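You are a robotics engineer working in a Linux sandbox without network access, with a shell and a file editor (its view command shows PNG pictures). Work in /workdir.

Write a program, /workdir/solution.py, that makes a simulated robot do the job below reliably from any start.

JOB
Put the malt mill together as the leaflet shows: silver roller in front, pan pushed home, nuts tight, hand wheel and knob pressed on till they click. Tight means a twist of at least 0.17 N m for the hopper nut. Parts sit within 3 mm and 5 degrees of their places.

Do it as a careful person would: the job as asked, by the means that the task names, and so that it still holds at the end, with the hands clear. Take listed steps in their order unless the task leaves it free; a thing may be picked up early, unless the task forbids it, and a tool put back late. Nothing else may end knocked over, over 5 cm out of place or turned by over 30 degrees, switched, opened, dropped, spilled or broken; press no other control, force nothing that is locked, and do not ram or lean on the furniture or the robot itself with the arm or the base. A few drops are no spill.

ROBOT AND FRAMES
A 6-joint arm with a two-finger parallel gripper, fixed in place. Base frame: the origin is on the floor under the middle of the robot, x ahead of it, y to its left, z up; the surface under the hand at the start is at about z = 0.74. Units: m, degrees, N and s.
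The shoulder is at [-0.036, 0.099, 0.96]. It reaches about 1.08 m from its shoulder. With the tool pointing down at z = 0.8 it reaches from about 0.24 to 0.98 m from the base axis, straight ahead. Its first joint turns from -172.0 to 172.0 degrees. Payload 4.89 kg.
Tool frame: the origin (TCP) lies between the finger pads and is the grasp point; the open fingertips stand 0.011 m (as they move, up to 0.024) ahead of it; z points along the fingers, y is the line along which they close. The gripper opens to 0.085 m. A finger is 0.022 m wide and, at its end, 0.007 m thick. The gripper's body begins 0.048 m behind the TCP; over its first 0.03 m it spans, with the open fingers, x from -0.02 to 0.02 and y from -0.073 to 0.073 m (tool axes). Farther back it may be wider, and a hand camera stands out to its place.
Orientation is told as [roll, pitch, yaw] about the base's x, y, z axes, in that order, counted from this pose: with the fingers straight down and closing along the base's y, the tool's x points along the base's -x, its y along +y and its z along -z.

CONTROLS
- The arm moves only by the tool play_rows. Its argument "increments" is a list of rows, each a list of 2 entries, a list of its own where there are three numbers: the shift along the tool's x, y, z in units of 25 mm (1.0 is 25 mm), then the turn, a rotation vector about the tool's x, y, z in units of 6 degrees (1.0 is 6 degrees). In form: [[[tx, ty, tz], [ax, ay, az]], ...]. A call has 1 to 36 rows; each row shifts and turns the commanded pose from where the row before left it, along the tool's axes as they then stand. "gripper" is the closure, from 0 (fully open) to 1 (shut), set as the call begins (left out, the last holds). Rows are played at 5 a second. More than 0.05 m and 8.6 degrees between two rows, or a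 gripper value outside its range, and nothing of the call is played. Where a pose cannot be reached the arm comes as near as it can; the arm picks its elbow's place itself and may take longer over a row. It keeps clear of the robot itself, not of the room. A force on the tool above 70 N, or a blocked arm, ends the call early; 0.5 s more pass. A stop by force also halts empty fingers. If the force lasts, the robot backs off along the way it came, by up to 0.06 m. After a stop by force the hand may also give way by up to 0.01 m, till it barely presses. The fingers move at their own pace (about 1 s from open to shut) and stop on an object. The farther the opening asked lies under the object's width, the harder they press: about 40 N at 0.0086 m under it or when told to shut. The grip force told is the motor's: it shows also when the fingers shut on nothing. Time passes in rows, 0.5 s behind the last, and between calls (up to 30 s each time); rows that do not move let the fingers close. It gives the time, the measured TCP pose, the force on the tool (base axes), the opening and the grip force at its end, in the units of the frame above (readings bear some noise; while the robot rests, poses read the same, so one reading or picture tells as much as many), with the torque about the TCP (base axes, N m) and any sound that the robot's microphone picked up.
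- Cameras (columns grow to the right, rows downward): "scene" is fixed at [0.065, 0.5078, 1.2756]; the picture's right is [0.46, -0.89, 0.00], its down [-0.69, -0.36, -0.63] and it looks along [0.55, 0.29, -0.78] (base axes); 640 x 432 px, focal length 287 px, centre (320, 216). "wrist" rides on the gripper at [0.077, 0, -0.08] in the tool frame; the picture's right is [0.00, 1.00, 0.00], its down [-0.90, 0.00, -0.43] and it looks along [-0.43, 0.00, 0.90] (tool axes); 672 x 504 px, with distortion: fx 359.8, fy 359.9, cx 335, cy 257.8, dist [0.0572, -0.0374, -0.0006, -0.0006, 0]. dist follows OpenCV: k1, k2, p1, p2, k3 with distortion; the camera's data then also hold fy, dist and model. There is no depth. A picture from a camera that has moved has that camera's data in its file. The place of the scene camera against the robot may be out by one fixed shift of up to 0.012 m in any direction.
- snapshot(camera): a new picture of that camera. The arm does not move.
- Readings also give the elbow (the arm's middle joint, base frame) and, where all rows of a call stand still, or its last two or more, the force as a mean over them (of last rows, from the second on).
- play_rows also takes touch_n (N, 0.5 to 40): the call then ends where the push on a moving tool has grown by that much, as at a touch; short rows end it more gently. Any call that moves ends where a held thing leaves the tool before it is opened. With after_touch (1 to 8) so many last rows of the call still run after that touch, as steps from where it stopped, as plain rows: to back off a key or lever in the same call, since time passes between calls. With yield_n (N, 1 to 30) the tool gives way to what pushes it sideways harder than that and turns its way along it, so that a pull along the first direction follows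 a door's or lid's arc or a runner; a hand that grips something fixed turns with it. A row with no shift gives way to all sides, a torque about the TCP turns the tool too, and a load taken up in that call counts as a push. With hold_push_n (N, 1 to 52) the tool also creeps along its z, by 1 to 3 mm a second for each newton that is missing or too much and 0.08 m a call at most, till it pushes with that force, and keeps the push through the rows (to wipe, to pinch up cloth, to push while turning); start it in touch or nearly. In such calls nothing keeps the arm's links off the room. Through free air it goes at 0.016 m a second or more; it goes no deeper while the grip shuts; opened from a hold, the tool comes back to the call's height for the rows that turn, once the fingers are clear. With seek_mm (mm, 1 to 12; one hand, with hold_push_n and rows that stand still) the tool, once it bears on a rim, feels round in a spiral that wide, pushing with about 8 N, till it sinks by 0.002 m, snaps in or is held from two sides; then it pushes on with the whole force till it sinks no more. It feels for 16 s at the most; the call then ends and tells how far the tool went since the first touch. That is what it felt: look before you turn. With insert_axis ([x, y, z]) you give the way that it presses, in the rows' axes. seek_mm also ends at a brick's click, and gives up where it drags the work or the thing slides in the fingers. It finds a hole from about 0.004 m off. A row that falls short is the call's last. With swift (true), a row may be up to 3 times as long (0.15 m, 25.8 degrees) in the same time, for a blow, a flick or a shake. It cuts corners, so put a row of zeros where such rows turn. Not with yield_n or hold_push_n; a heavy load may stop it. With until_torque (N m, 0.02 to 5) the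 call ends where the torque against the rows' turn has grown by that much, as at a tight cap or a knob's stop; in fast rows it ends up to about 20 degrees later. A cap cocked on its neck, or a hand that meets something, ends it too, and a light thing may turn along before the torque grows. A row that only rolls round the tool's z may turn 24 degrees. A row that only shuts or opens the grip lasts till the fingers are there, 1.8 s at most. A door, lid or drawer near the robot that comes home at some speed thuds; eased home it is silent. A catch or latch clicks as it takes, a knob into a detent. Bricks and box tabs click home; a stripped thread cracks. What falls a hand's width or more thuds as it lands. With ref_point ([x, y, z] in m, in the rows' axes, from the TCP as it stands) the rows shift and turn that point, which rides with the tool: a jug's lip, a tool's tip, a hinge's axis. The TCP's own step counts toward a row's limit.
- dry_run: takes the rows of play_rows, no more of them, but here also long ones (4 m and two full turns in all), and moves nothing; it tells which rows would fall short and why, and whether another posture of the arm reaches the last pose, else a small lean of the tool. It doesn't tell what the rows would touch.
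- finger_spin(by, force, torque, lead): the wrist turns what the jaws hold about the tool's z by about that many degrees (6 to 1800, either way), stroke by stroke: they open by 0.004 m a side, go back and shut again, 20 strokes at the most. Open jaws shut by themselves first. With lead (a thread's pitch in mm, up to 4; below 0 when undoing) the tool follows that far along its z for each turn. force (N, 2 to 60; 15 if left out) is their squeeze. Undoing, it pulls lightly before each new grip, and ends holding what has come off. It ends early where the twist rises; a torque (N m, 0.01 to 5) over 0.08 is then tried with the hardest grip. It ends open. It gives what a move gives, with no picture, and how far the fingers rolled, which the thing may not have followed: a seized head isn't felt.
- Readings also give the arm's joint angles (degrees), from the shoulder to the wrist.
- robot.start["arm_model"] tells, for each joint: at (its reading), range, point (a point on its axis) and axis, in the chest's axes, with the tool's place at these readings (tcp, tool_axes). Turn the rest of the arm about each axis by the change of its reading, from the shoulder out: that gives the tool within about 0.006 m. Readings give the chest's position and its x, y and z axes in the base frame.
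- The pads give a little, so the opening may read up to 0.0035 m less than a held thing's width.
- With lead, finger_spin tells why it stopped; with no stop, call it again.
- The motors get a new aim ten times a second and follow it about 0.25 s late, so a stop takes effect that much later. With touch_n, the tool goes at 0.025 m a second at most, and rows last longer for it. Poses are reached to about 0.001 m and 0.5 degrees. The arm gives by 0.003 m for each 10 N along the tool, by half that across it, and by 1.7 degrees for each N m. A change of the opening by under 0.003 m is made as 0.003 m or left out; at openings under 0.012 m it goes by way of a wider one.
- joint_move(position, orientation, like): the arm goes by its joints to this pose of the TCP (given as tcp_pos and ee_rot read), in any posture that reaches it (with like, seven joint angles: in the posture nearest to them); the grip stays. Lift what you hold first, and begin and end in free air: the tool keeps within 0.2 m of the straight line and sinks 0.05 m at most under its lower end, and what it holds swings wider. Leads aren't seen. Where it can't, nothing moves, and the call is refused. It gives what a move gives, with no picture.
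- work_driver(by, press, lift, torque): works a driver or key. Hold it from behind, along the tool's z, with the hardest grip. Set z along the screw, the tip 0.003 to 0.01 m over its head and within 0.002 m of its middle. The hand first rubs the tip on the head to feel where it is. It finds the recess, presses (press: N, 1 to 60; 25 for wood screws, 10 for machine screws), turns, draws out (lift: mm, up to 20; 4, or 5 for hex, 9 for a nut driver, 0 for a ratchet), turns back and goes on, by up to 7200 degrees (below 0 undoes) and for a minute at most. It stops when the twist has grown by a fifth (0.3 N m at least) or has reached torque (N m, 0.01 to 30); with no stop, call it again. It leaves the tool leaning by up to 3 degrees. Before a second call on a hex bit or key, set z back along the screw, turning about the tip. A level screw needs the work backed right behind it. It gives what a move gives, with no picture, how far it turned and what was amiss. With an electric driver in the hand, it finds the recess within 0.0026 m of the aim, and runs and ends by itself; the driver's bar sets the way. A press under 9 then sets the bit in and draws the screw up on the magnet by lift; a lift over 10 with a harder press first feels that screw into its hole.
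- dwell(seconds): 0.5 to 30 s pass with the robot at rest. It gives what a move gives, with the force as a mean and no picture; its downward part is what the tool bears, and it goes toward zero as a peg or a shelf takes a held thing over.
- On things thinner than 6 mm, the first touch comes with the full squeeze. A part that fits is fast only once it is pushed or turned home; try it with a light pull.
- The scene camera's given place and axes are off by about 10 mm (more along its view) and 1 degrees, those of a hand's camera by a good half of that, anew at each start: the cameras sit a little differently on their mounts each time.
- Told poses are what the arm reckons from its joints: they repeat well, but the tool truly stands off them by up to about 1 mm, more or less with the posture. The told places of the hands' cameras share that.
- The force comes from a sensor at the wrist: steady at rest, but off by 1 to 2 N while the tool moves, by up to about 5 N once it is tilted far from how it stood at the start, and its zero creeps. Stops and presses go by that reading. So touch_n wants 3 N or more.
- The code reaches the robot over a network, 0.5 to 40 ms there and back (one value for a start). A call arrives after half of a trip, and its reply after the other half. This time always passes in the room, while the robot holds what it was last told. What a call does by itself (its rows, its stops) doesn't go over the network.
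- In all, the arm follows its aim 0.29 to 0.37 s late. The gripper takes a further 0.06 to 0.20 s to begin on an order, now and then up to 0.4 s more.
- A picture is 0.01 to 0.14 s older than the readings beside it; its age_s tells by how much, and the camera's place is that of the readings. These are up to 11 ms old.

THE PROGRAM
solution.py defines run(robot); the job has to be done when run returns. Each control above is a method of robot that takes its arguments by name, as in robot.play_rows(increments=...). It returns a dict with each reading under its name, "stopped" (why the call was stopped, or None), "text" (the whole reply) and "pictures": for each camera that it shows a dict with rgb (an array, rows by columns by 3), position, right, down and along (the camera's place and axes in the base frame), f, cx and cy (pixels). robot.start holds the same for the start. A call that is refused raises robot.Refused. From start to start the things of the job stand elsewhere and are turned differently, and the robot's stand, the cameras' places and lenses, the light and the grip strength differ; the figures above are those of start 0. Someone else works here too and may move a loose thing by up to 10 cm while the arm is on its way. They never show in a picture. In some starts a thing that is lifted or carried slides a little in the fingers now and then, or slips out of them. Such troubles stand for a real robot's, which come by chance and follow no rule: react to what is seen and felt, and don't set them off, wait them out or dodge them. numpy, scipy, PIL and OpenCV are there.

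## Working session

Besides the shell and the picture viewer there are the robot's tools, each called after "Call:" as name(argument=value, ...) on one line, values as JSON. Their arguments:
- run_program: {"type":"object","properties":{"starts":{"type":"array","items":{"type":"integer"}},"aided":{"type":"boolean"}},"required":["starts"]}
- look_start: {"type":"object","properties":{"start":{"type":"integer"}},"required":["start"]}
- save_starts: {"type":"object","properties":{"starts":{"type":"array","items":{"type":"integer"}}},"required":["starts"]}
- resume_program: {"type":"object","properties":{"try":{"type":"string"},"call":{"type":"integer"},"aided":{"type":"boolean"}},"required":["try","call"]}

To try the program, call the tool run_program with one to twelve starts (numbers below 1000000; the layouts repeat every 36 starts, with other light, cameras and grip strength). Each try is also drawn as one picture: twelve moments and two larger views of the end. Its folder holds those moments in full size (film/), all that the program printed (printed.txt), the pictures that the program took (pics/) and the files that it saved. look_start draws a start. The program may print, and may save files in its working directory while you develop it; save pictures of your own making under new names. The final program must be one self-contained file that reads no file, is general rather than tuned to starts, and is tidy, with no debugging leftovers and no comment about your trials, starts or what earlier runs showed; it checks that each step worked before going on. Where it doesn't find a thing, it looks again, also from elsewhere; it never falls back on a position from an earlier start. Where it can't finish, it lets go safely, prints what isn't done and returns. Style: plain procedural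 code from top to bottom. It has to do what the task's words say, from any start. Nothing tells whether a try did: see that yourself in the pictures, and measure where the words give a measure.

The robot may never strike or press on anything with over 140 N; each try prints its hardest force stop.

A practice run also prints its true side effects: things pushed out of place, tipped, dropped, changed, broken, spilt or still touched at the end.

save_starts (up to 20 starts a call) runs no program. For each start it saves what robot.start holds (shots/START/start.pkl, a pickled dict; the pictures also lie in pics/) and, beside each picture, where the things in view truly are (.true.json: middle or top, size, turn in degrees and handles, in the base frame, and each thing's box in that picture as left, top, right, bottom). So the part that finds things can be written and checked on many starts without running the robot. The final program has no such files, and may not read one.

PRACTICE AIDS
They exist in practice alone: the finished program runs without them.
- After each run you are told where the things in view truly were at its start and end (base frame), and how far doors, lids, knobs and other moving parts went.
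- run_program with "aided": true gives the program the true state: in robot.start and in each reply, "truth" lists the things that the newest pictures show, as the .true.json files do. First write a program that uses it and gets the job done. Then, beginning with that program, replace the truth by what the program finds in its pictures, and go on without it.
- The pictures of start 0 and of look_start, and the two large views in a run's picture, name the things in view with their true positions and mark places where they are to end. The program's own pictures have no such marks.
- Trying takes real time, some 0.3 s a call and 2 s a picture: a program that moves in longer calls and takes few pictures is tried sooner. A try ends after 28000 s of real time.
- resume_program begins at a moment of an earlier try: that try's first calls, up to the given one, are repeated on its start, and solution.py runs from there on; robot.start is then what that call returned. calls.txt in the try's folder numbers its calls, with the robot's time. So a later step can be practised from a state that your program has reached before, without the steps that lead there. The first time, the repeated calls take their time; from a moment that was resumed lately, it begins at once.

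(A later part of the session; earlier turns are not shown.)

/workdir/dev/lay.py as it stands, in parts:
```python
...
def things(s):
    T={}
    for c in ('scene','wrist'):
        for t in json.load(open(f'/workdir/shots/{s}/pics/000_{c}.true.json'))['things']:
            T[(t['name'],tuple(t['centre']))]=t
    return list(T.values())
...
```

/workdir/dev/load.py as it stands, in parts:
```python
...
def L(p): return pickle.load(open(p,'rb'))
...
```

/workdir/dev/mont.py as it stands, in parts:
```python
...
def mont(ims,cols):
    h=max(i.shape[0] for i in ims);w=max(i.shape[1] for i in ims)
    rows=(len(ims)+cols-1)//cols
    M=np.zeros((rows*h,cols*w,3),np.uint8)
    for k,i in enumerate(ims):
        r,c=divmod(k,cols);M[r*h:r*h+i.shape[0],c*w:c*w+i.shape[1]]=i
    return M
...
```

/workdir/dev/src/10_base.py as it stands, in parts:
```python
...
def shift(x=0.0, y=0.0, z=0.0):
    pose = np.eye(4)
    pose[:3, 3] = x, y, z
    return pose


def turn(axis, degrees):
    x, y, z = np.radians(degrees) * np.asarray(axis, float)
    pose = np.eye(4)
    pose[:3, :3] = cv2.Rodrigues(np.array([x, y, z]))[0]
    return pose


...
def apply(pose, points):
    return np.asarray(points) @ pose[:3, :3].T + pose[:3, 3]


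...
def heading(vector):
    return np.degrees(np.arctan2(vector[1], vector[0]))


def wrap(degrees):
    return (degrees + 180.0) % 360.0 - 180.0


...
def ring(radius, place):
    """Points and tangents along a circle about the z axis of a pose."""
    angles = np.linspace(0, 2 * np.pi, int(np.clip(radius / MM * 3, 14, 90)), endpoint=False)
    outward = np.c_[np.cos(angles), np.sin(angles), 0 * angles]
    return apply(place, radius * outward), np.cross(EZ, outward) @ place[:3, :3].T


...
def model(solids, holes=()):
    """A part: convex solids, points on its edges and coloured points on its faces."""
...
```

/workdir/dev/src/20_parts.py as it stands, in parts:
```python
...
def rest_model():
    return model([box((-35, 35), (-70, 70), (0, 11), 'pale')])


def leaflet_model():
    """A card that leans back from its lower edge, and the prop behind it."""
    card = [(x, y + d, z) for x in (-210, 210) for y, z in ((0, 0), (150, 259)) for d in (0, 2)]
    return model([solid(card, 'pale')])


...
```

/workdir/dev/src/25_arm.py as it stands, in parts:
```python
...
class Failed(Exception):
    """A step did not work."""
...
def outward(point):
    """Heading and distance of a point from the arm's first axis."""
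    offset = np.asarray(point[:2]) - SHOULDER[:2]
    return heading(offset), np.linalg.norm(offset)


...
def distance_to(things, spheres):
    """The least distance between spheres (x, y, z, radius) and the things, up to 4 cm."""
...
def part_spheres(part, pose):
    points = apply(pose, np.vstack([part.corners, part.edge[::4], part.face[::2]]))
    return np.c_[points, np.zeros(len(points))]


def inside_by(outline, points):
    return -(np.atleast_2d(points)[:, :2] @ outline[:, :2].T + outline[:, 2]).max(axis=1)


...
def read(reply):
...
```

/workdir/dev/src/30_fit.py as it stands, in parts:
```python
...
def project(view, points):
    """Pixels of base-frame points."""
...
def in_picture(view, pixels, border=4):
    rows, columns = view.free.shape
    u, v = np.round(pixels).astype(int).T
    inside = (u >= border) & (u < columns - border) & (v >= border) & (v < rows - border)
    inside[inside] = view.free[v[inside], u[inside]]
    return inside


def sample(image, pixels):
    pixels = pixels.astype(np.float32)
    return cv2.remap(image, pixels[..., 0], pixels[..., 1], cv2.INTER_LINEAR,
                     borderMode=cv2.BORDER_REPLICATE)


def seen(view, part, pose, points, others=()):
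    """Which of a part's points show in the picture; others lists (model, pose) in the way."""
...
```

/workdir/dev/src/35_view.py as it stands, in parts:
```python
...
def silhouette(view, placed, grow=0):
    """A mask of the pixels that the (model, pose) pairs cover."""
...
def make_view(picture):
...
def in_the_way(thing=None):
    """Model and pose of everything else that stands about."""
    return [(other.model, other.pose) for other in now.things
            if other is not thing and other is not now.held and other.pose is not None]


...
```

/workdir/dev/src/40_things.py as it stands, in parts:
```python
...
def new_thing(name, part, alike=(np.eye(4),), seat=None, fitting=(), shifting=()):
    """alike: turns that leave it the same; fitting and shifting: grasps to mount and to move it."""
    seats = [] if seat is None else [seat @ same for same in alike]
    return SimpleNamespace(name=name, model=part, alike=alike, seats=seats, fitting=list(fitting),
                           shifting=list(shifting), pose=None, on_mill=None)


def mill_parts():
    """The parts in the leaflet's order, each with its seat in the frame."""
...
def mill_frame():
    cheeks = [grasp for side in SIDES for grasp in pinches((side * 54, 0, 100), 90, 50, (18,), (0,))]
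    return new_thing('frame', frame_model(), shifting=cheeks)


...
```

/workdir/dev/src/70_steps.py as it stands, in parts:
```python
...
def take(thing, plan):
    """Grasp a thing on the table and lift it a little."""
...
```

```bash
cd /workdir && cat dev/build.sh dev/dbg.py dev/e7h.py dev/e7.py dev/e8.py dev/lg.sh dev/show.py dev/load.py dev/lay.py
```

```text
#!/bin/bash
cd /workdir; cat dev/src/*.py "$@" > solution.py; python3 -c "import ast;ast.parse(open('solution.py').read())"; wc -l solution.py


import pickle as _pk, time as _tm, os as _os
_log=open('log.txt','w',buffering=1)
def LOG(*a): print('%6.1f'%now.reply['time_s'],*a,file=_log)
def _r(x,n=1): return np.round(np.asarray(x,float),n).tolist()
def _d(a,b):
    d=inverse(a)@b; return _r(np.r_[d[:3,3]/MM,rotation_vector(d)])
class _Rob:
    def __init__(s,r): s.r=r; s.start=r.start; s.Refused=r.Refused; s.n=0; s.k=-1; s.truth=r.start.get('truth')
    def __getattr__(s,k):
        def f(**a):
            o=getattr(s.r,k)(**a); s.n+=1
            if o.get('truth'): s.truth=o['truth']
            if k=='snapshot':
                s.pic=o['pictures'][a['camera']]; s.k+=1
                _pk.dump(dict(pic=s.pic,tool=now.tool,opening=now.opening,truth=o.get('truth'),mount=now.mount,zoom=now.zoom,table=now.table,
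                    held=None if now.held is None else (now.held.name,now.in_hand),things=[(t.name,t.pose) for t in now.things]),open('v%03d.pkl'%s.k,'wb'))
                LOG('#%d'%s.n,'look',s.k)
            else:
                opts={x:y for x,y in a.items() if x!='increments'}
                extra={x:y for x,y in o.items() if x not in ('stopped','text','time_s','tcp_pos','ee_rot','force','torque','grip_width','finger_force','joint angles','elbow',"joints allow a turn about the tool's z of",'mean force','truth','pictures','chest position','chest axes') and not x.startswith('stopped')}
                if opts or o.get('stopped') or extra:
                    print('%6.1f'%o['time_s'],'#%d'%s.n,k,len(a.get('increments',[])),{x:(_r(y,2) if not isinstance(y,bool) else y) for x,y in opts.items()},'F',_r(o['force']),'T',_r(o['torque'],2),'w',round(o['grip_width']*1e3,1),_short(o.get('stopped')),extra or '',file=_log)
            return o
        return f
_fit=fit
def fit(views,part,pose,spread,*a,**k):
    p,s=_fit(views,part,pose,spread,*a,**k)
    if not getattr(now,'quiet',False) and len(a)<3: LOG('   fit',[t.name for t in now.things if t.model is part][:1],'moved',_d(pose,p),'share %.2f'%s)
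    return p,s
def _wrap(name):
    g=globals()[name]
    def f(*a,**k):
        LOG('>',name,*[x.name for x in a if hasattr(x,'name')]); return g(*a,**k)
    globals()[name]=f
for _n in 'take release set_down line_up'.split(): _wrap(_n)
def _save(tag):
    _pk.dump(dict(calls=now.robot.n,aim=now.aim,mount=now.mount,zoom=now.zoom,table=now.table,room=now.room,things=[(t.pose,t.on_mill) for t in now.things]),open('state_%s.pkl'%tag,'wb'))
    LOG('STATE',tag,'call',now.robot.n)
def _load(path):
    d=_pk.load(open(path,'rb')); now.aim,now.mount,now.zoom,now.table,now.room=[d[k] for k in('aim','mount','zoom','table','room')]; now.robot.n=d['calls']
    for t,(p,o) in zip(now.things,d['things']): t.pose,t.on_mill=p,o
_NAMES={'mill frame':'frame','grist pan':'pan','drive roller':'silver roller','idle roller':'black roller','bearing keeper':'keeper','malt hopper':'hopper','finger guard':'guard','hopper lid':'lid','hopper nut':'nut','hand wheel':'hand wheel','roller knob':'knob','roller rest':'rest'}
def _truth_pose(t):
    n=_NAMES[t['name']];p=shift(t['centre'][0],t['centre'][1],0.74)@turn(EZ,t['yaw'])
    if n=='pan': p=p@at(0,12.75)
    if 'roller' in n: p=p@turn(EZ,90 if 'silver' in n else -90)@at(-10.7,0,6)
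    return n,p

def _init(robot):
    now.robot,now.held,now.room,now.table,now.mount,now.zoom=_Rob(robot),None,None,0.74,np.eye(4),1.0
    now.frame,now.parts=mill_frame(),mill_parts()
    now.things=[now.frame]+now.parts+[new_thing('rest',rest_model())]
    read(robot.start); now.aim=now.tool
def _from_truth():
    for t in now.robot.truth:
        if t['name'] not in _NAMES: continue
        n,p=_truth_pose(t)
        same=[x for x in now.things if x.name==n]
        if any(x.pose is not None and gap(x.pose,p)[0]<0.02 for x in same): continue
        for x in same:
            if x.pose is None: x.pose=p;break
_said=set()
def _short(t):
    import re
    if not t: return ''
    k=re.sub(r'[-\d.]+','',t)
    if k in _said: return t[:40]
    _said.add(k); return t

def _prelude():
    _from_truth()
    F=now.frame.pose[:3,3]+[0,0,.068];az,r=outward(F)
    views=[]
    for a,rr,z in [(az+d,0.5,1.13) for d in (-30,0,30)]+[(az,0.72,1.08)]:
        travel(polar(a,rr,z)@FINGERS_DOWN); views.append(look()); _from_truth()
    calibrate(views,(14,12,10,8,6,4,3))
    for da,el,d in ((0,60,.35),(-115,64,.22),(-50,45,.24),(0,30,.25),(50,45,.24),(115,64,.22)):
        try: travel(camera_aim(F,d,az+da,el))
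        except Failed as e: LOG(da,el,e); continue
        views.append(look()); calibrate(views,(8,6,4,3))
    calibrate(views,(3,2,2))
    LOG('mount',_d(np.eye(4),now.mount),now.zoom,now.table)
    for t in now.things[1:]:
        if t.pose is None: LOG('MISSING',t.name); continue
        t.pose=fit(views[:4],t.model,t.pose,ON_TABLE,others=in_the_way(t))[0]


def _get(part):
    for _ in range(3):
        plan=best_grasp(part,part.fitting,part.pose,[now.frame.pose@s for s in part.seats])
        LOG('plan',part.name,None if plan is None else (round(float(plan.cost),2),_r(plan.grasp.pose[:3,2],2),_r((plan.goal@plan.grasp.pose)[:3,2],2)))
        try:
            take(part,plan); return inverse(now.frame.pose)@plan.goal
        except Failed as e:
            LOG('FAILED',e); nudge(-0.07*now.aim[:3,2]); travel(camera_aim(part.pose[:3,3],.3,outward(part.pose[:3,3])[0],65)); v=look()
            part.pose=min([p for n,p in [_truth_pose(t) for t in now.robot.truth if t['name'] in _NAMES] if n==part.name],key=lambda p:gap(p,part.pose)[0])
def _done(part,seat):
    release(); part.on_mill=inverse(now.frame.pose)@part.pose
    v=look();check_frame(v)
    p,s=fit([v],part.model,now.frame.pose@seat,(.002,.002,.002,1,1,1),others=in_the_way(part))
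    part.on_mill=seat;place_frame(now.frame.pose)
    _save('p%d'%[p is part for p in now.parts].index(True))
def _way(seat): LOG('way',_r(way_to_seat(seat)))

def _basic(part):
    seat=_get(part)
    if part.name=='pan':
        line_up(seat,(0,-12,112))
        feed((0,0,-80),4,12)
        feed((0,0,-36),force=8); _way(seat)
        feed((0,16,0),force=8); _way(seat)
    else:
        h={'keeper':30,'hopper':22,'guard':34,'lid':14}.get(part.name,42)
        line_up(seat,(0,0,h)); _way(seat)
        feed((0,0,-h-3),force=12); _way(seat)
    _done(part,seat)
def _start(robot):
    _init(robot)
    _prelude()
    _save('cal')
    face_frame()
    travel(camera_aim(now.frame.pose[:3,3]+[0,0,.07],.25,outward(now.frame.pose[:3,3])[0],55))
    check_frame(look())
    _save('faced')
def run(robot):
    _init(robot); _load('/workdir/runs/022_start15/state_n.pkl'); now.robot.n=352; now.aim=now.tool
    part=now.parts[6]; part.on_mill=part.seats[0]; place_frame(now.frame.pose)
    nudge(0.07*EZ)
    for part in now.parts[8:10]: _basic(part)
    for part in now.parts[10:]:
        seat=_get(part)
        out=seat[:3,2]
        line_up(seat,out*22); _way(seat)
        Fi=now.frame.pose[:3,:3].T
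        play([],rest=3); f0=np.array(now.reply['mean force'])
        nudge(-Fi.T@out*8*MM,2*MM)
        o=[]
        for k in range(26):
            nudge(-Fi.T@out*MM); f=Fi@(now.force-f0)
            o.append((_r(way_to_seat(seat)),_r(f,0)))
            if np.linalg.norm(f)>35: break
        LOG(o)
        look()
        _done(part,seat)
#!/bin/bash
# lg.sh run from-pattern [to-pattern]
sed -n "/$2/,${3:+/}${3:-\$}${3:+/}p" /workdir/runs/$1*/log.txt | grep -v ' look ' | sed 's/play_rows//; s/stopped in row/STOP/; s/: the force on the tool *$//; s/, / /g' | cut -c1-${W:-170}
# usage: show.py run k1 k2 ... [-n names] : draws believed models over views
exec(open('/workdir/dev/load.py').read())
import argparse
ap=argparse.ArgumentParser();ap.add_argument('run');ap.add_argument('k',nargs='+',type=int);ap.add_argument('-n',default='');ap.add_argument('-s',type=float,default=1);ap.add_argument('-c',type=int,default=2);ap.add_argument('--crop',default='');ap.add_argument('--raw',action='store_true');ap.add_argument('-g',type=float,default=1.3)
a=ap.parse_args()
M={t.name:t.model for t in mill_parts()+[mill_frame(),new_thing('rest',rest_model()),new_thing('leaflet',leaflet_model())]}
ims=[]
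for k in a.k:
    v=loadview(glob.glob('/workdir/runs/%s*'%a.run)[0]+'/v%03d.pkl'%k,True);d=v.d
    items=[(M[n],p) for n,p in d['things'] if p is not None and (not a.n or n in a.n.split(',')) and not (d['held'] and d['held'][0]==n)]
    if d['held']: items.append((M[d['held'][0]],d['tool']@d['held'][1]))
    im=draw(v,[] if a.raw else items,s=a.s,full=True,others=items,gain=a.g)
    if a.crop:
        x0,y0,x1,y1=[int(int(x)*a.s) for x in a.crop.split(',')];im=im[y0:y1,x0:x1].copy()
    cv2.putText(im,str(k),(5,20),0,.7,(0,255,255),2);ims.append(im)
cv2.imwrite('/workdir/dev/v.png',mont(ims,min(a.c,len(ims))))
import glob,pickle,time,sys
sys.path.insert(0,'/workdir/dev')
for f in sorted(glob.glob('/workdir/dev/src/*.py')): exec(compile(open(f).read(),f,'exec'))
from mont import mont
def L(p): return pickle.load(open(p,'rb'))
def loadview(p,own=False):
    d=L(p);v=make_view(d['pic']);v.rgb=d['pic']['rgb'];v.tool=d['tool'];v.hand=[(hand_model(round(d['opening'])),d['tool'])];v.truth=d.get('truth');v.d=d
    if own: now.mount,now.zoom=d['mount'],d['zoom']
    mount(v);return v
def draw(view,items,s=1,pad=15,gain=1.3,size=None,full=False,others=()):
    px=np.vstack([project(view,apply(p,visible_edges(view,m,p,others)[0])) for m,p in items]+[np.zeros((0,2))])
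    if full or not len(px): x0,y0,x1,y1=0,0,672,504
    else: x0,y0=np.maximum(px.min(0)-pad,0).astype(int);x1,y1=(px.max(0)+pad).astype(int)
    im=view.rgb[y0:y1,x0:x1,::-1]
    if size: s=size/max(im.shape[:2])
    im=cv2.resize(np.clip(im*gain,0,255).astype(np.uint8),None,fx=s,fy=s,interpolation=cv2.INTER_CUBIC if s>1 else cv2.INTER_AREA)
    for u,v in (px-[x0,y0]+0.5)*s-0.5: cv2.circle(im,(int(u*16),int(v*16)),12 if s>1.5 else 6,(255,0,255),-1,cv2.LINE_AA,4)
    return im
now.things,now.held,now.room,now.table,now.mount,now.zoom=[],None,None,0.74,np.eye(4),1.0
def state(path):
    now.frame,now.parts=mill_frame(),mill_parts()
    now.things=[now.frame]+now.parts+[new_thing('rest',rest_model()),new_thing('leaflet',leaflet_model())]
    d=L(glob.glob('/workdir/runs/'+path)[0]); now.aim,now.mount,now.zoom,now.table,now.room=[d[k] for k in('aim','mount','zoom','table','room')]; now.tool=now.aim; now.opening=85
    for t,(p,o) in zip(now.things,d['things']): t.pose,t.on_mill=p,o
np.set_printoptions(precision=3,suppress=True,linewidth=160)
import json,pickle,numpy as np
def things(s):
    T={}
    for c in ('scene','wrist'):
        for t in json.load(open(f'/workdir/shots/{s}/pics/000_{c}.true.json'))['things']:
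            T[(t['name'],tuple(t['centre']))]=t
    return list(T.values())
if __name__=='__main__':
  print('s  frame r, relyaw | wheelEnd knobEnd | radii')
  for s in range(36):
    T=things(s)
    f=[t for t in T if t['name']=='mill frame'][0]
    B=np.array([0.06,0]); c=np.array(f['centre'][:2]); y=np.radians(f['yaw'])
    ex=np.array([np.cos(y),np.sin(y)]);ey=np.array([-ex[1],ex[0]])
    az=np.degrees(np.arctan2(*(c-B)[::-1]))
    r=lambda p:np.linalg.norm(np.array(p[:2])-B)
    out=[]
    for t in T[1:]:
        if r(t['centre'])>0.85 or r(t['centre'])<0.42:
            a=np.degrees(np.arctan2(t['centre'][1],t['centre'][0]-0.06))
            out.append('%s %.2f(%d)'%(t['name'].split()[-1] if 'roller' not in t['name'][-6:] else t['name'][:4],r(t['centre']),(t['yaw']-a+90)%180-90))
    near=min(np.linalg.norm(np.array(t['centre'][:2])-c) for t in T[1:])
    print(s,'%.2f %4d | %.2f %.2f |'%(r(c),(f['yaw']-az+180)%360-180,r(c+0.1*ex-0.017*ey),r(c-0.1*ex+0.017*ey)),'near %.2f'%near,out,set(t['tilt'] for t in T), [t['name'] for t in T[13:]])
```

```bash
cd /workdir && ls runs/008_start1 runs/008_start1/pics | head -60; cat dev/t3.py | head -50; cat dev/mont.py; python3 - <<'E'
import json
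print(json.dumps(json.load(open('shots/0/pics/000_scene.true.json')),indent=0)[:2500].replace('\n',' '))
E
```

```text
runs/008_start1:
calls.txt
film
film.png
pics
printed.txt
solution.py
v000.pkl
v001.pkl
v002.pkl
v003.pkl
v004.pkl
v005.pkl
v006.pkl
v007.pkl
v008.pkl
v009.pkl
v010.pkl
v011.pkl
v012.pkl
v013.pkl
v014.pkl

runs/008_start1/pics:
000_scene.json
000_scene.png
000_wrist.json
000_wrist.png
003_wrist.json
003_wrist.png
005_wrist.json
005_wrist.png
007_wrist.json
007_wrist.png
010_wrist.json
010_wrist.png
012_wrist.json
012_wrist.png
015_wrist.json
015_wrist.png
017_wrist.json
017_wrist.png
020_wrist.json
020_wrist.png
022_wrist.json
022_wrist.png
025_wrist.json
025_wrist.png
027_wrist.json
027_wrist.png
034_wrist.json
034_wrist.png
037_wrist.json
037_wrist.png
039_wrist.json
039_wrist.png
047_wrist.json
047_wrist.png
exec(open('/workdir/dev/load.py').read())
for run in ('017','020'):
    state(run+'*/state_cal.pkl')
    R={}
    for k in range(10):
        v=loadview(glob.glob('/workdir/runs/%s*'%run)[0]+'/v%03d.pkl'%k)
        lg=np.log(cv2.blur(v.smooth,(3,3))+4)
        f=np.dstack([lg[...,0]-lg[...,1],lg[...,2]-lg[...,1],lg[...,1]])
        blue=(f[...,1]-f[...,0])>0.2
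        ref=np.median(f[blue],axis=0)
        if k<3: print(run,k,'table',ref,np.exp(np.median(lg[blue],axis=0)),blue.mean())
        for t in now.things:
            if t.pose is None: continue
            sh=seen(v,t.model,t.pose,t.model.face,in_the_way(t))
            for c in set(t.model.colour):
                m=sh&(t.model.colour==c)
                if m.sum()>3:
                    px=project(v,apply(t.pose,t.model.face[m]))
                    R.setdefault((t.name,str(c)),[]).append(sample(f,px[:,None])[:,0]-ref)
        R.setdefault(('table',''),[]).append(f[blue][::50]-ref)
    for k,x in R.items():
        x=np.vstack(x);print('%-24s'%(k,),' | '.join(' '.join('%5.2f'%a for a in np.percentile(x[:,i],(5,25,50,75,95))) for i in range(3)))
import pickle,numpy as np,cv2,sys
def mont(ims,cols):
    h=max(i.shape[0] for i in ims);w=max(i.shape[1] for i in ims)
    rows=(len(ims)+cols-1)//cols
    M=np.zeros((rows*h,cols*w,3),np.uint8)
    for k,i in enumerate(ims):
        r,c=divmod(k,cols);M[r*h:r*h+i.shape[0],c*w:c*w+i.shape[1]]=i
    return M
if __name__=='__main__':
  for g in range(3):
    ims=[]
    for s in range(g*12,g*12+12):
        d=pickle.load(open(f'shots/{s}/start.pkl','rb'))
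        im=d['pictures']['scene']['rgb'][:,:,::-1].copy()
        cv2.putText(im,str(s),(5,25),0,1,(0,255,255),2)
        ims.append(im)
    cv2.imwrite(f'dev/scenes{g}.png',mont(ims,3))
{ "time_s": 0.0, "things": [ { "name": "mill frame", "centre": [ 0.434, 0.632, 0.808 ], "size": [ 0.166, 0.14, 0.137 ], "yaw": 132.0, "tilt": 0, "foot_top_z": [ 0.74, 0.877 ], "box": [ 310, 168, 404, 258 ] }, { "name": "grist pan", "centre": [ 0.172, 0.571, 0.761 ], "size": [ 0.055, 0.126, 0.042 ], "yaw": -66.0, "tilt": 0, "foot_top_z": [ 0.74, 0.782 ], "box": [ 302, 303, 340, 391 ] }, { "name": "drive roller", "centre": [ 0.59, 0.418, 0.762 ], "size": [ 0.032, 0.032, 0.175 ], "yaw": -161.0, "tilt": 90, "foot_top_z": [ 0.745, 0.779 ], "box": [ 428, 195, 511, 211 ] }, { "name": "idle roller", "centre": [ 0.661, 0.466, 0.762 ], "size": [ 0.032, 0.032, 0.175 ], "yaw": -161.0, "tilt": 90, "foot_top_z": [ 0.745, 0.779 ], "box": [ 417, 170, 493, 185 ] }, { "name": "bearing keeper", "centre": [ 0.409, 0.417, 0.755 ], "size": [ 0.022, 0.068, 0.03 ], "yaw": -35.0, "tilt": 0, "foot_top_z": [ 0.74, 0.77 ], "box": [ 435, 251, 469, 286 ] }, { "name": "bearing keeper", "centre": [ 0.45, 0.372, 0.755 ], "size": [ 0.022, 0.068, 0.03 ], "yaw": 142.0, "tilt": 0, "foot_top_z": [ 0.74, 0.77 ], "box": [ 464, 244, 498, 278 ] }, { "name": "malt hopper", "centre": [ 0.312, 0.882, 0.777 ], "size": [ 0.152, 0.1, 0.074 ], "yaw": -107.0, "tilt": 0, "foot_top_z": [ 0.74, 0.814 ], "box": [ 192, 182, 258, 248 ] }, { "name": "finger guard", "centre": [ 0.085, 0.678, 0.751 ], "size": [ 0.046, 0.092, 0.023 ], "yaw": 65.0, "tilt": 0, "foot_top_z": [ 0.74, 0.763 ], "box": [ 208, 337, 271, 399 ] }, { "name": "hopper lid", "centre": [ 0.029, 0.952, 0.753 ], "size": [ 0.056, 0.102, 0.027 ], "yaw": -166.0, "tilt": 0, "foot_top_z":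 [ 0.74, 0.767 ], "box": [ 64, 297, 133, 340 ] }, { "name": "hopper nut", "centre": [ 0.244, 0.493, 0.752 ], "size": [ 0.025, 0.025, 0.024 ], "yaw": 148.0, "tilt": 0, "foot_top_z": [ 0.74, 0.764 ], "box": [ 374, 321, 391, 339 ] }, { "name": "hopper nut", "centre": [ 0.314, 0.597, 0.752 ], "size": [ 0.025, 0.025, 0.024 ], "yaw": -80.0, "tilt": 0, "foot_top_z": [ 0.74, 0.764 ], "box": [ 337, 263, 351, 278 ] }, { "name": "hand wheel", "centre": [ 0.494, 0.232, 0.76 ], "size": [ 0.08, 0.08, 0.04 ], "yaw": 112.0, "tilt": 0, "foot_top_z": [ 0.74, 0.78 ], "box": [ 532, 258, 582, 298 ] }, { "name": "roller knob", "centre": [ 0.167, 0.801, 0.753 ], "size": [ 0.028, 0.028, 0.026 ], "yaw": -26.0, "tilt": 0, "foot_top_z": [ 0.74, 0.766 ], "box": [ 204, 279, 223, 299 ] }, { "name": "roller rest", "centre": [ 0.626, 0.442, 0.745 ], "size": [ 0.07, 0.14, 0.011 ], "yaw": -71.0, "tilt":
```

```bash
cd /workdir && python3 dev/show.py 008_start1 0 1 2 3 4 5 6 7 --raw -c 3 -s 0.75 2>&1 | tail -3
```

```text
    items=[(M[n],p) for n,p in d['things'] if p is not None and (not a.n or n in a.n.split(',')) and not (d['held'] and d['held'][0]==n)]
                               ~^^^^^^^^^^
KeyError: 'things'
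```

```bash
cd /workdir && cat > dev/raw.py <<'E'
import sys,glob,pickle,cv2,numpy as np
sys.path.insert(0,'/workdir/dev')
from mont import mont
run=sys.argv[1];s=float(sys.argv[2]);c=int(sys.argv[3]);ims=[]
for k in sys.argv[4:]:
    d=pickle.load(open(glob.glob('/workdir/runs/%s*'%run)[0]+'/v%03d.pkl'%int(k),'rb'))
    im=cv2.resize(d['pic']['rgb'][:,:,::-1],None,fx=s,fy=s,interpolation=cv2.INTER_AREA if s<1 else cv2.INTER_CUBIC)
    cv2.putText(im,k,(5,20),0,.7,(0,255,255),2);ims.append(im)
cv2.imwrite('/workdir/dev/v.png',mont(ims,c))
E
python3 dev/raw.py 008_start1 0.75 3 0 1 2 3 4 5 6 7
```

```text
(no output)
```

View /workdir/dev/v.png

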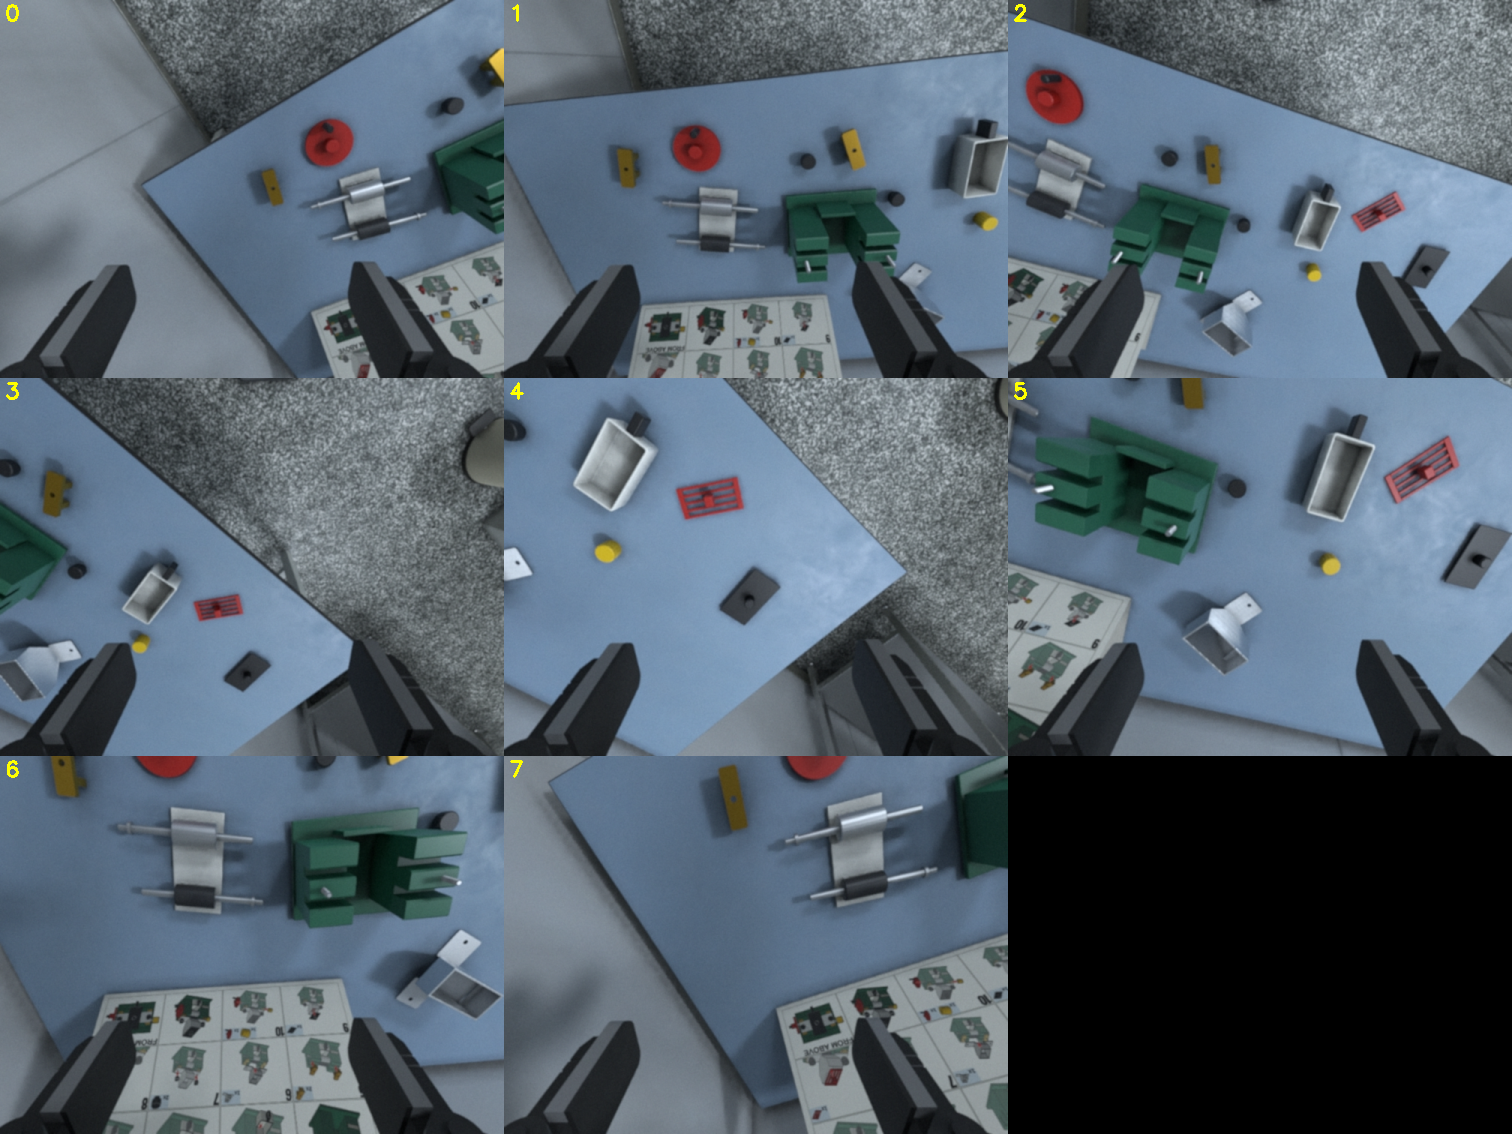

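```bash
cd /workdir && cat > dev/t4.py <<'E'
exec(open('/workdir/dev/load.py').read())
from lay import things
for s in range(36):
    d=L('shots/%d/start.pkl'%s);T=things(s)
    a0,r0=outward(d['tcp_pos'])
    az=[wrap(outward(t['centre'])[0]-a0) for t in T if 'leaflet' not in t['name']]
    f=[t for t in T if t['name']=='mill frame'][0]
    lf=[t for t in T if 'leaflet' in t['name']]
    print(s,'hand az %.0f r %.2f z %.2f yaw %.0f| frame %.0f r %.2f | parts %.0f..%.0f'%(a0,r0,d['tcp_pos'][2],d['ee_rot'][2],wrap(outward(f['centre'])[0]-a0),outward(f['centre'])[1],min(az),max(az)),len(T),[(round(wrap(outward(t['centre'])[0]-a0)),round(outward(t['centre'])[1],2),t['yaw']) for t in lf])
E
python3 dev/t4.py
```

```text
0 hand az 58 r 0.57 z 1.08 yaw 0| frame 2 r 0.73 | parts -30..34 14 []
1 hand az 93 r 0.50 z 1.09 yaw -0| frame -41 r 0.72 | parts -73..-6 13 []
2 hand az 103 r 0.57 z 1.04 yaw 0| frame -47 r 0.78 | parts -72..-13 13 []
3 hand az 52 r 0.51 z 1.04 yaw 0| frame 1 r 0.68 | parts -21..35 14 []
4 hand az 62 r 0.44 z 1.05 yaw 0| frame -1 r 0.82 | parts -35..28 14 []
5 hand az 111 r 0.46 z 1.02 yaw 0| frame -48 r 0.72 | parts -78..-18 13 []
6 hand az 93 r 0.47 z 1.11 yaw 0| frame -31 r 0.67 | parts -65..6 13 []
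7 hand az 99 r 0.53 z 1.05 yaw 0| frame -42 r 0.70 | parts -80..-11 13 []
8 hand az 86 r 0.45 z 1.09 yaw 0| frame -34 r 0.69 | parts -68..-1 13 []
9 hand az 88 r 0.55 z 1.02 yaw -0| frame -29 r 0.63 | parts -64..12 13 []
10 hand az 90 r 0.51 z 1.12 yaw 0| frame -46 r 0.75 | parts -71..-6 13 []
11 hand az 88 r 0.52 z 1.04 yaw 0| frame -30 r 0.71 | parts -66..6 13 []
12 hand az 86 r 0.53 z 1.06 yaw 0| frame -30 r 0.76 | parts -61..3 13 []
13 hand az 105 r 0.49 z 1.09 yaw 0| frame -48 r 0.76 | parts -77..-17 13 []
14 hand az 104 r 0.51 z 1.09 yaw -0| frame -54 r 0.73 | parts -80..-10 13 []
15 hand az 59 r 0.41 z 1.08 yaw 0| frame -2 r 0.74 | parts -30..38 13 []
16 hand az 94 r 0.50 z 1.11 yaw 0| frame -41 r 0.80 | parts -65..-5 13 []
17 hand az 76 r 0.62 z 1.02 yaw 0| frame -24 r 0.68 | parts -50..15 13 []
18 hand az 28 r 0.39 z 1.09 yaw 0| frame 16 r 0.68 | parts -12..48 13 []
19 hand az 26 r 0.49 z 1.12 yaw 0| frame 26 r 0.76 | parts 0..56 13 []
20 hand az 48 r 0.43 z 1.09 yaw 0| frame 5 r 0.72 | parts -29..43 13 []
21 hand az 89 r 0.52 z 1.02 yaw 0| frame -34 r 0.82 | parts -63..-2 13 []
22 hand az 81 r 0.56 z 1.12 yaw 0| frame -32 r 0.75 | parts -62..-2 13 []
23 hand az 65 r 0.53 z 1.04 yaw 0| frame -20 r 0.67 | parts -45..27 13 []
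24 hand az 59 r 0.51 z 1.07 yaw 0| frame -11 r 0.75 | parts -37..24 13 []
25 hand az 18 r 0.50 z 1.09 yaw 0| frame 31 r 0.79 | parts -2..60 13 []
26 hand az 94 r 0.55 z 1.03 yaw 0| frame -45 r 0.74 | parts -74..-6 13 []
27 hand az 82 r 0.49 z 1.11 yaw 0| frame -20 r 0.62 | parts -57..14 13 []
28 hand az 98 r 0.57 z 1.11 yaw 0| frame -32 r 0.67 | parts -68..-2 13 []
29 hand az 55 r 0.41 z 1.04 yaw 0| frame -1 r 0.69 | parts -49..35 13 []
30 hand az -19 r 0.53 z 1.12 yaw 0| frame -41 r 0.70 | parts -73..-2 13 []
31 hand az 93 r 0.47 z 1.09 yaw 0| frame -44 r 0.68 | parts -68..-11 13 []
32 hand az 30 r 0.38 z 1.05 yaw 0| frame 18 r 0.80 | parts -11..49 13 []
33 hand az 20 r 0.50 z 1.02 yaw 0| frame 25 r 0.69 | parts -6..66 14 []
34 hand az 64 r 0.61 z 1.09 yaw 0| frame -13 r 0.80 | parts -38..19 13 []
35 hand az 29 r 0.58 z 1.11 yaw 0| frame 27 r 0.77 | parts 0..61 14 []
```

```bash
cd /workdir && cat > dev/src/50_find.py <<'E'


# ---------------------------------------------------------------- finding things

COLOURS = ['table', 'green', 'yellow', 'red', 'pale', 'black']
CELL = 4 * MM
LAYERS = np.array([0, 5, 12, 21, 30, 42, 58, 74, 95, 113]) * MM
ROUGHLY = 0.008, 0.008, 0.0005, 0.1, 0.1, 8.0


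def ramp(values, low, high):
    return np.clip((values - low) / (high - low), 0, 1)


def tints(view):
    """Logarithms of red over green, of blue over green and of green."""
    red, green, blue = np.log(cv2.blur(view.smooth, (3, 3)) + 4).transpose(2, 0, 1)
    return red - green, blue - green, green


def largest_patch(mask):
    labels, count = ndimage.label(ndimage.binary_opening(mask, iterations=2))
    return labels == 1 + np.argmax(np.bincount(labels.ravel())[1:]) if count else labels > 0


def green_spot(view):
    """Where the largest green patch of a picture stands on the table, or None."""
    redness, blueness, _ = tints(view)
    rows, columns = np.nonzero(largest_patch((redness < -0.3) & (blueness < 0.03)))
    if len(rows) < 300:
        return None
    ray = view.pose[:3, :3] @ np.r_[((columns.mean(), rows.mean()) - view.centre) / view.focal, 1]
    spot = view.pose[:3, 3] + ray * (TABLE_HEIGHT + 0.06 - view.pose[2, 3]) / ray[2]
    return spot if outward(spot)[1] < 1.1 else None


def table_tint(view, spot):
    """The median tint of the table round a spot."""
    points = np.vstack([ring(radius, shift(*spot[:2], TABLE_HEIGHT))[0] for radius in (0.12, 0.15, 0.18, 0.21)])
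    pixels = project(view, points)
    return np.median(sample(np.dstack(tints(view)[:2]), pixels[in_picture(view, pixels), None])[:, 0], axis=0)


def colour_maps(view, masked):
    """How much each pixel looks like each of the colours, and last whether it counts at all."""
    redness, blueness, light = tints(view)
    u, v = redness - now.tint[0], blueness - now.tint[1]
    shown = ~silhouette(view, view.hand + masked, 3)
    like_table = 1 - ramp(np.hypot(u, v), 0.07, 0.12)
    light = light - np.median(light[like_table > 0.5] if like_table.max() > 0.5 else light)
    green = ramp(-u, 0.12, 0.25) * ramp(-v, 0.08, 0.18)
    red = ramp(u, 0.3, 0.42) * ramp(u + v, 0.0, 0.15)
    yellow = ramp(-v, 0.28, 0.42) * ramp(u, 0.0, 0.1) * (1 - red)
    grey = (1 - green) * (1 - red) * (1 - yellow)
    pale = grey * np.maximum(1 - like_table, ramp(light, 0.2, 0.4)) * ramp(light, -1.1, -0.6)
    black = grey * np.maximum((1 - like_table) * ramp(-light, 0.15, 0.5), ramp(-light, 0.8, 1.1))
    table = like_table * (1 - black) * (1 - pale)
    return (np.dstack([table, green, yellow, red, pale, black, np.ones_like(u)]) * shown[..., None]).astype(np.float32)


def make_chart(views, centre, reach, layers=LAYERS, masked=()):
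    """The views' mean colours in layers of cells over the table, and where any view shows it bare."""
    steps = np.arange(-reach, reach, CELL)
    cells = np.dstack(np.meshgrid(centre[0] + steps, centre[1] + steps, now.table, indexing='ij'))
    total = np.zeros((len(layers), *cells.shape[:2], len(COLOURS) + 1), np.float32)
    bare = np.zeros(cells.shape[:2], np.float32)
    for view in views:
        colours = colour_maps(view, list(masked))
        for k, z in enumerate(layers):
            pixels = project(view, cells.reshape(-1, 3) + z * EZ).reshape(*bare.shape, 2).astype(np.float32)
            layer = cv2.remap(colours, pixels, None, cv2.INTER_NEAREST)
            total[k] += layer
            bare = bare if k else np.maximum(bare, layer[..., 0])
    return SimpleNamespace(cells=cells, bare=bare, colours=total[..., :-1] / np.maximum(total[..., -1:], 1))


def note_table(views, centre):
    """Note the table's outline, and the room that it and the robot's stand leave the arm."""
    chart = make_chart(views, centre, 0.9, [0.0])
    points = chart.cells[largest_patch(chart.bare > 0.6)][:, :2]
    if len(points) < 500:
        raise Failed('the table is not in view')
    now.outline = ConvexHull(points).equations
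    now.room = ConvexHull(np.vstack([points, ring(0.3, shift(*SHOULDER))[0][:, :2]])).equations


def footprint_rim(part, pose):
    """Points on the table just outside what a part covers."""
    reach = int(np.linalg.norm(part.size) / CELL) + 4
    covered = np.zeros((2 * reach + 1, 2 * reach + 1), np.uint8)
    for body in part.solids:
        corners = (16 * (apply(pose, body.corners)[:, 1::-1] / CELL + reach)).astype(np.int32)
        cv2.fillConvexPoly(covered, cv2.convexHull(corners), 1, shift=4)
    rim = ndimage.distance_transform_edt(covered == 0)
    return np.c_[(np.argwhere((rim > 0.5) & (rim < 2.5)) - reach) * CELL]


def spread_out(values, count):
    return values[np.unique(np.linspace(0, len(values) - 1, count).astype(int))]


def likely_poses(thing, chart, rests):
    """Scores and poses at which a thing's colours fill the chart with bare table round it, best first."""
    part, size = thing.model, len(chart.bare)
    spots = ndimage.binary_dilation(chart.bare < 0.5) & ndimage.binary_dilation(chart.bare > 0.5, iterations=24)
    spots[spots] = inside_by(now.outline, chart.cells[spots]) > 0.2 * min(part.size)
    flat = np.flatnonzero(spots)[:, None]
    found = []
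    for rest in rests:
        chosen = spread_out(np.flatnonzero(apply(rest, part.face)[:, 2] < LAYERS[-1] + 0.01), 120)
        inner, colours = apply(rest, part.face[chosen]), [COLOURS.index(c) for c in part.colour[chosen]]
        layers = np.abs(inner[:, 2:] - LAYERS).argmin(axis=1)
        rim = spread_out(footprint_rim(part, rest), 70)
        for yaw in np.arange(0, 360, min(15, 1.4 / max(part.size))) if len(flat) else ():
            inner_cells, rim_cells = (np.round(p[:, :2] @ turn(EZ, -yaw)[:2, :2] / CELL).astype(int) @ (size, 1)
                                      for p in (inner, rim))
            filled = chart.colours.take((flat + inner_cells + layers * size ** 2) * len(COLOURS) + colours,
                                        mode='clip').mean(axis=1)
            scores = filled * (0.3 + chart.bare.take(flat + rim_cells, mode='clip').mean(axis=1)) / 1.3
            for _ in range(4):
                best = scores.argmax()
                spot = chart.cells.reshape(-1, 3)[flat[best, 0]]
                found.append((scores[best], shift(*spot) @ turn(EZ, yaw) @ rest))
                scores[np.linalg.norm(chart.cells[spots] - spot, axis=1) < 0.03] = 0
    return sorted(found, key=lambda item: -item[0])


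def same_pose(thing, a, b, distance, angle):
    middle = shift(*thing.model.middle)
    return any(d < distance and t < angle for d, t in (gap(a @ same @ middle, b @ middle) for same in thing.alike))


def best_views(views, thing, pose, count):
    """The views that show most of a thing at a pose."""
    def shown(view):
        share = seen(view, thing.model, pose, thing.model.edge[::5], in_the_way(thing)).mean()
        return share / np.linalg.norm(view.pose[:3, 3] - pose[:3, 3])
    return sorted(views, key=shown)[-count:]


def identify(thing, views, chart, rests):
    """The pose at which a thing's colours and edges match the views best, or None."""
    others = [other for other in now.things if other is not thing and other.name != 'rest']
    tried, best = [], (0.0, None)
    for score, pose in likely_poses(thing, chart, rests):
        if len(tried) == 6 or score < 0.15 or score + 1 < best[0] or (tried and score < 0.6 * top):
            break
        if any(same_pose(thing, pose, old, 0.012, 25) for old in tried):
            continue
        if thing.name != 'rest' and distance_to(others, part_spheres(thing.model, pose)) < -4 * MM:
            continue
        top = top if tried else score
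        tried.append(pose)
        pose, share = fit(best_views(views, thing, pose, 3), thing.model, pose, ROUGHLY, (10, 8, 6, 4, 3, 2),
                          in_the_way(thing))
        LOG('      ', thing.name, '%.2f %.2f' % (score, share), _r(pose[:3, 3] / MM, 0), round(heading(pose[:3, 0])))
        if share > 0.4 and score + share > best[0]:
            best = score + share, pose
    return best[1]
E
cat >> dev/load.py <<'E'
VERB=False
def LOG(*a):
    if VERB: print(*a)
def _r(x,n=1): return np.round(np.asarray(x,float),n).tolist()
_NAMES={'mill frame':'frame','grist pan':'pan','drive roller':'silver roller','idle roller':'black roller','bearing keeper':'keeper','malt hopper':'hopper','finger guard':'guard','hopper lid':'lid','hopper nut':'nut','hand wheel':'hand wheel','roller knob':'knob','roller rest':'rest'}
def _truth_pose(t):
    n=_NAMES[t['name']];p=shift(t['centre'][0],t['centre'][1],0.74)@turn(EZ,t['yaw'])
    if n=='pan': p=p@at(0,12.75)
    if 'roller' in n: p=p@turn(EZ,90 if 'silver' in n else -90)@at(-10.7,0,6)
    return n,p
def fresh():
    now.frame,now.parts=mill_frame(),mill_parts()
    now.things=[now.frame]+now.parts+[new_thing('rest',rest_model(),HALF_TURNS),new_thing('leaflet',leaflet_model())]
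    now.held,now.room,now.table,now.mount,now.zoom=None,None,0.74,np.eye(4),1.0
E
cat > dev/t5.py <<'E'
exec(open('/workdir/dev/load.py').read())
from lay import things
for s in range(36):
    d=L('shots/%d/start.pkl'%s);T=things(s)
    f=[t for t in T if t['name']=='mill frame'][0]
    p=green_spot(make_view(d['pictures']['scene']))
    print(s,None if p is None else _r((p[:2]-f['centre'][:2])/MM,0),end=' | ')
E
python3 dev/t5.py
```

```text
0 [9.0, -14.0] | 1 [-18.0, -23.0] | 2 [2.0, -8.0] | 3 [-16.0, -13.0] | 4 [2.0, -1.0] | 5 [-4.0, 18.0] | 6 [13.0, -1.0] | 7 [18.0, 8.0] | 8 [-4.0, 10.0] | 9 [1.0, -17.0] | 10 [-4.0, 13.0] | 11 [-10.0, -6.0] | 12 [21.0, -10.0] | 13 [-1.0, -6.0] | 14 [7.0, 6.0] | 15 [13.0, -18.0] | 16 [-4.0, -15.0] | 17 [-8.0, -6.0] | 18 [-23.0, 1.0] | 19 [-22.0, -42.0] | 20 [-17.0, -1.0] | 21 [-0.0, -2.0] | 22 [-14.0, -6.0] | 23 [-11.0, -25.0] | 24 [-0.0, 2.0] | 25 [-7.0, 4.0] | 26 [-10.0, -2.0] | 27 [18.0, -27.0] | 28 [-9.0, -10.0] | 29 [-3.0, -7.0] | 30 [-17.0, -18.0] | 31 [1.0, 19.0] | 32 [-18.0, 4.0] | 33 [-2.0, 4.0] | 34 [-6.0, -38.0] | 35 [-21.0, 21.0] | 
```

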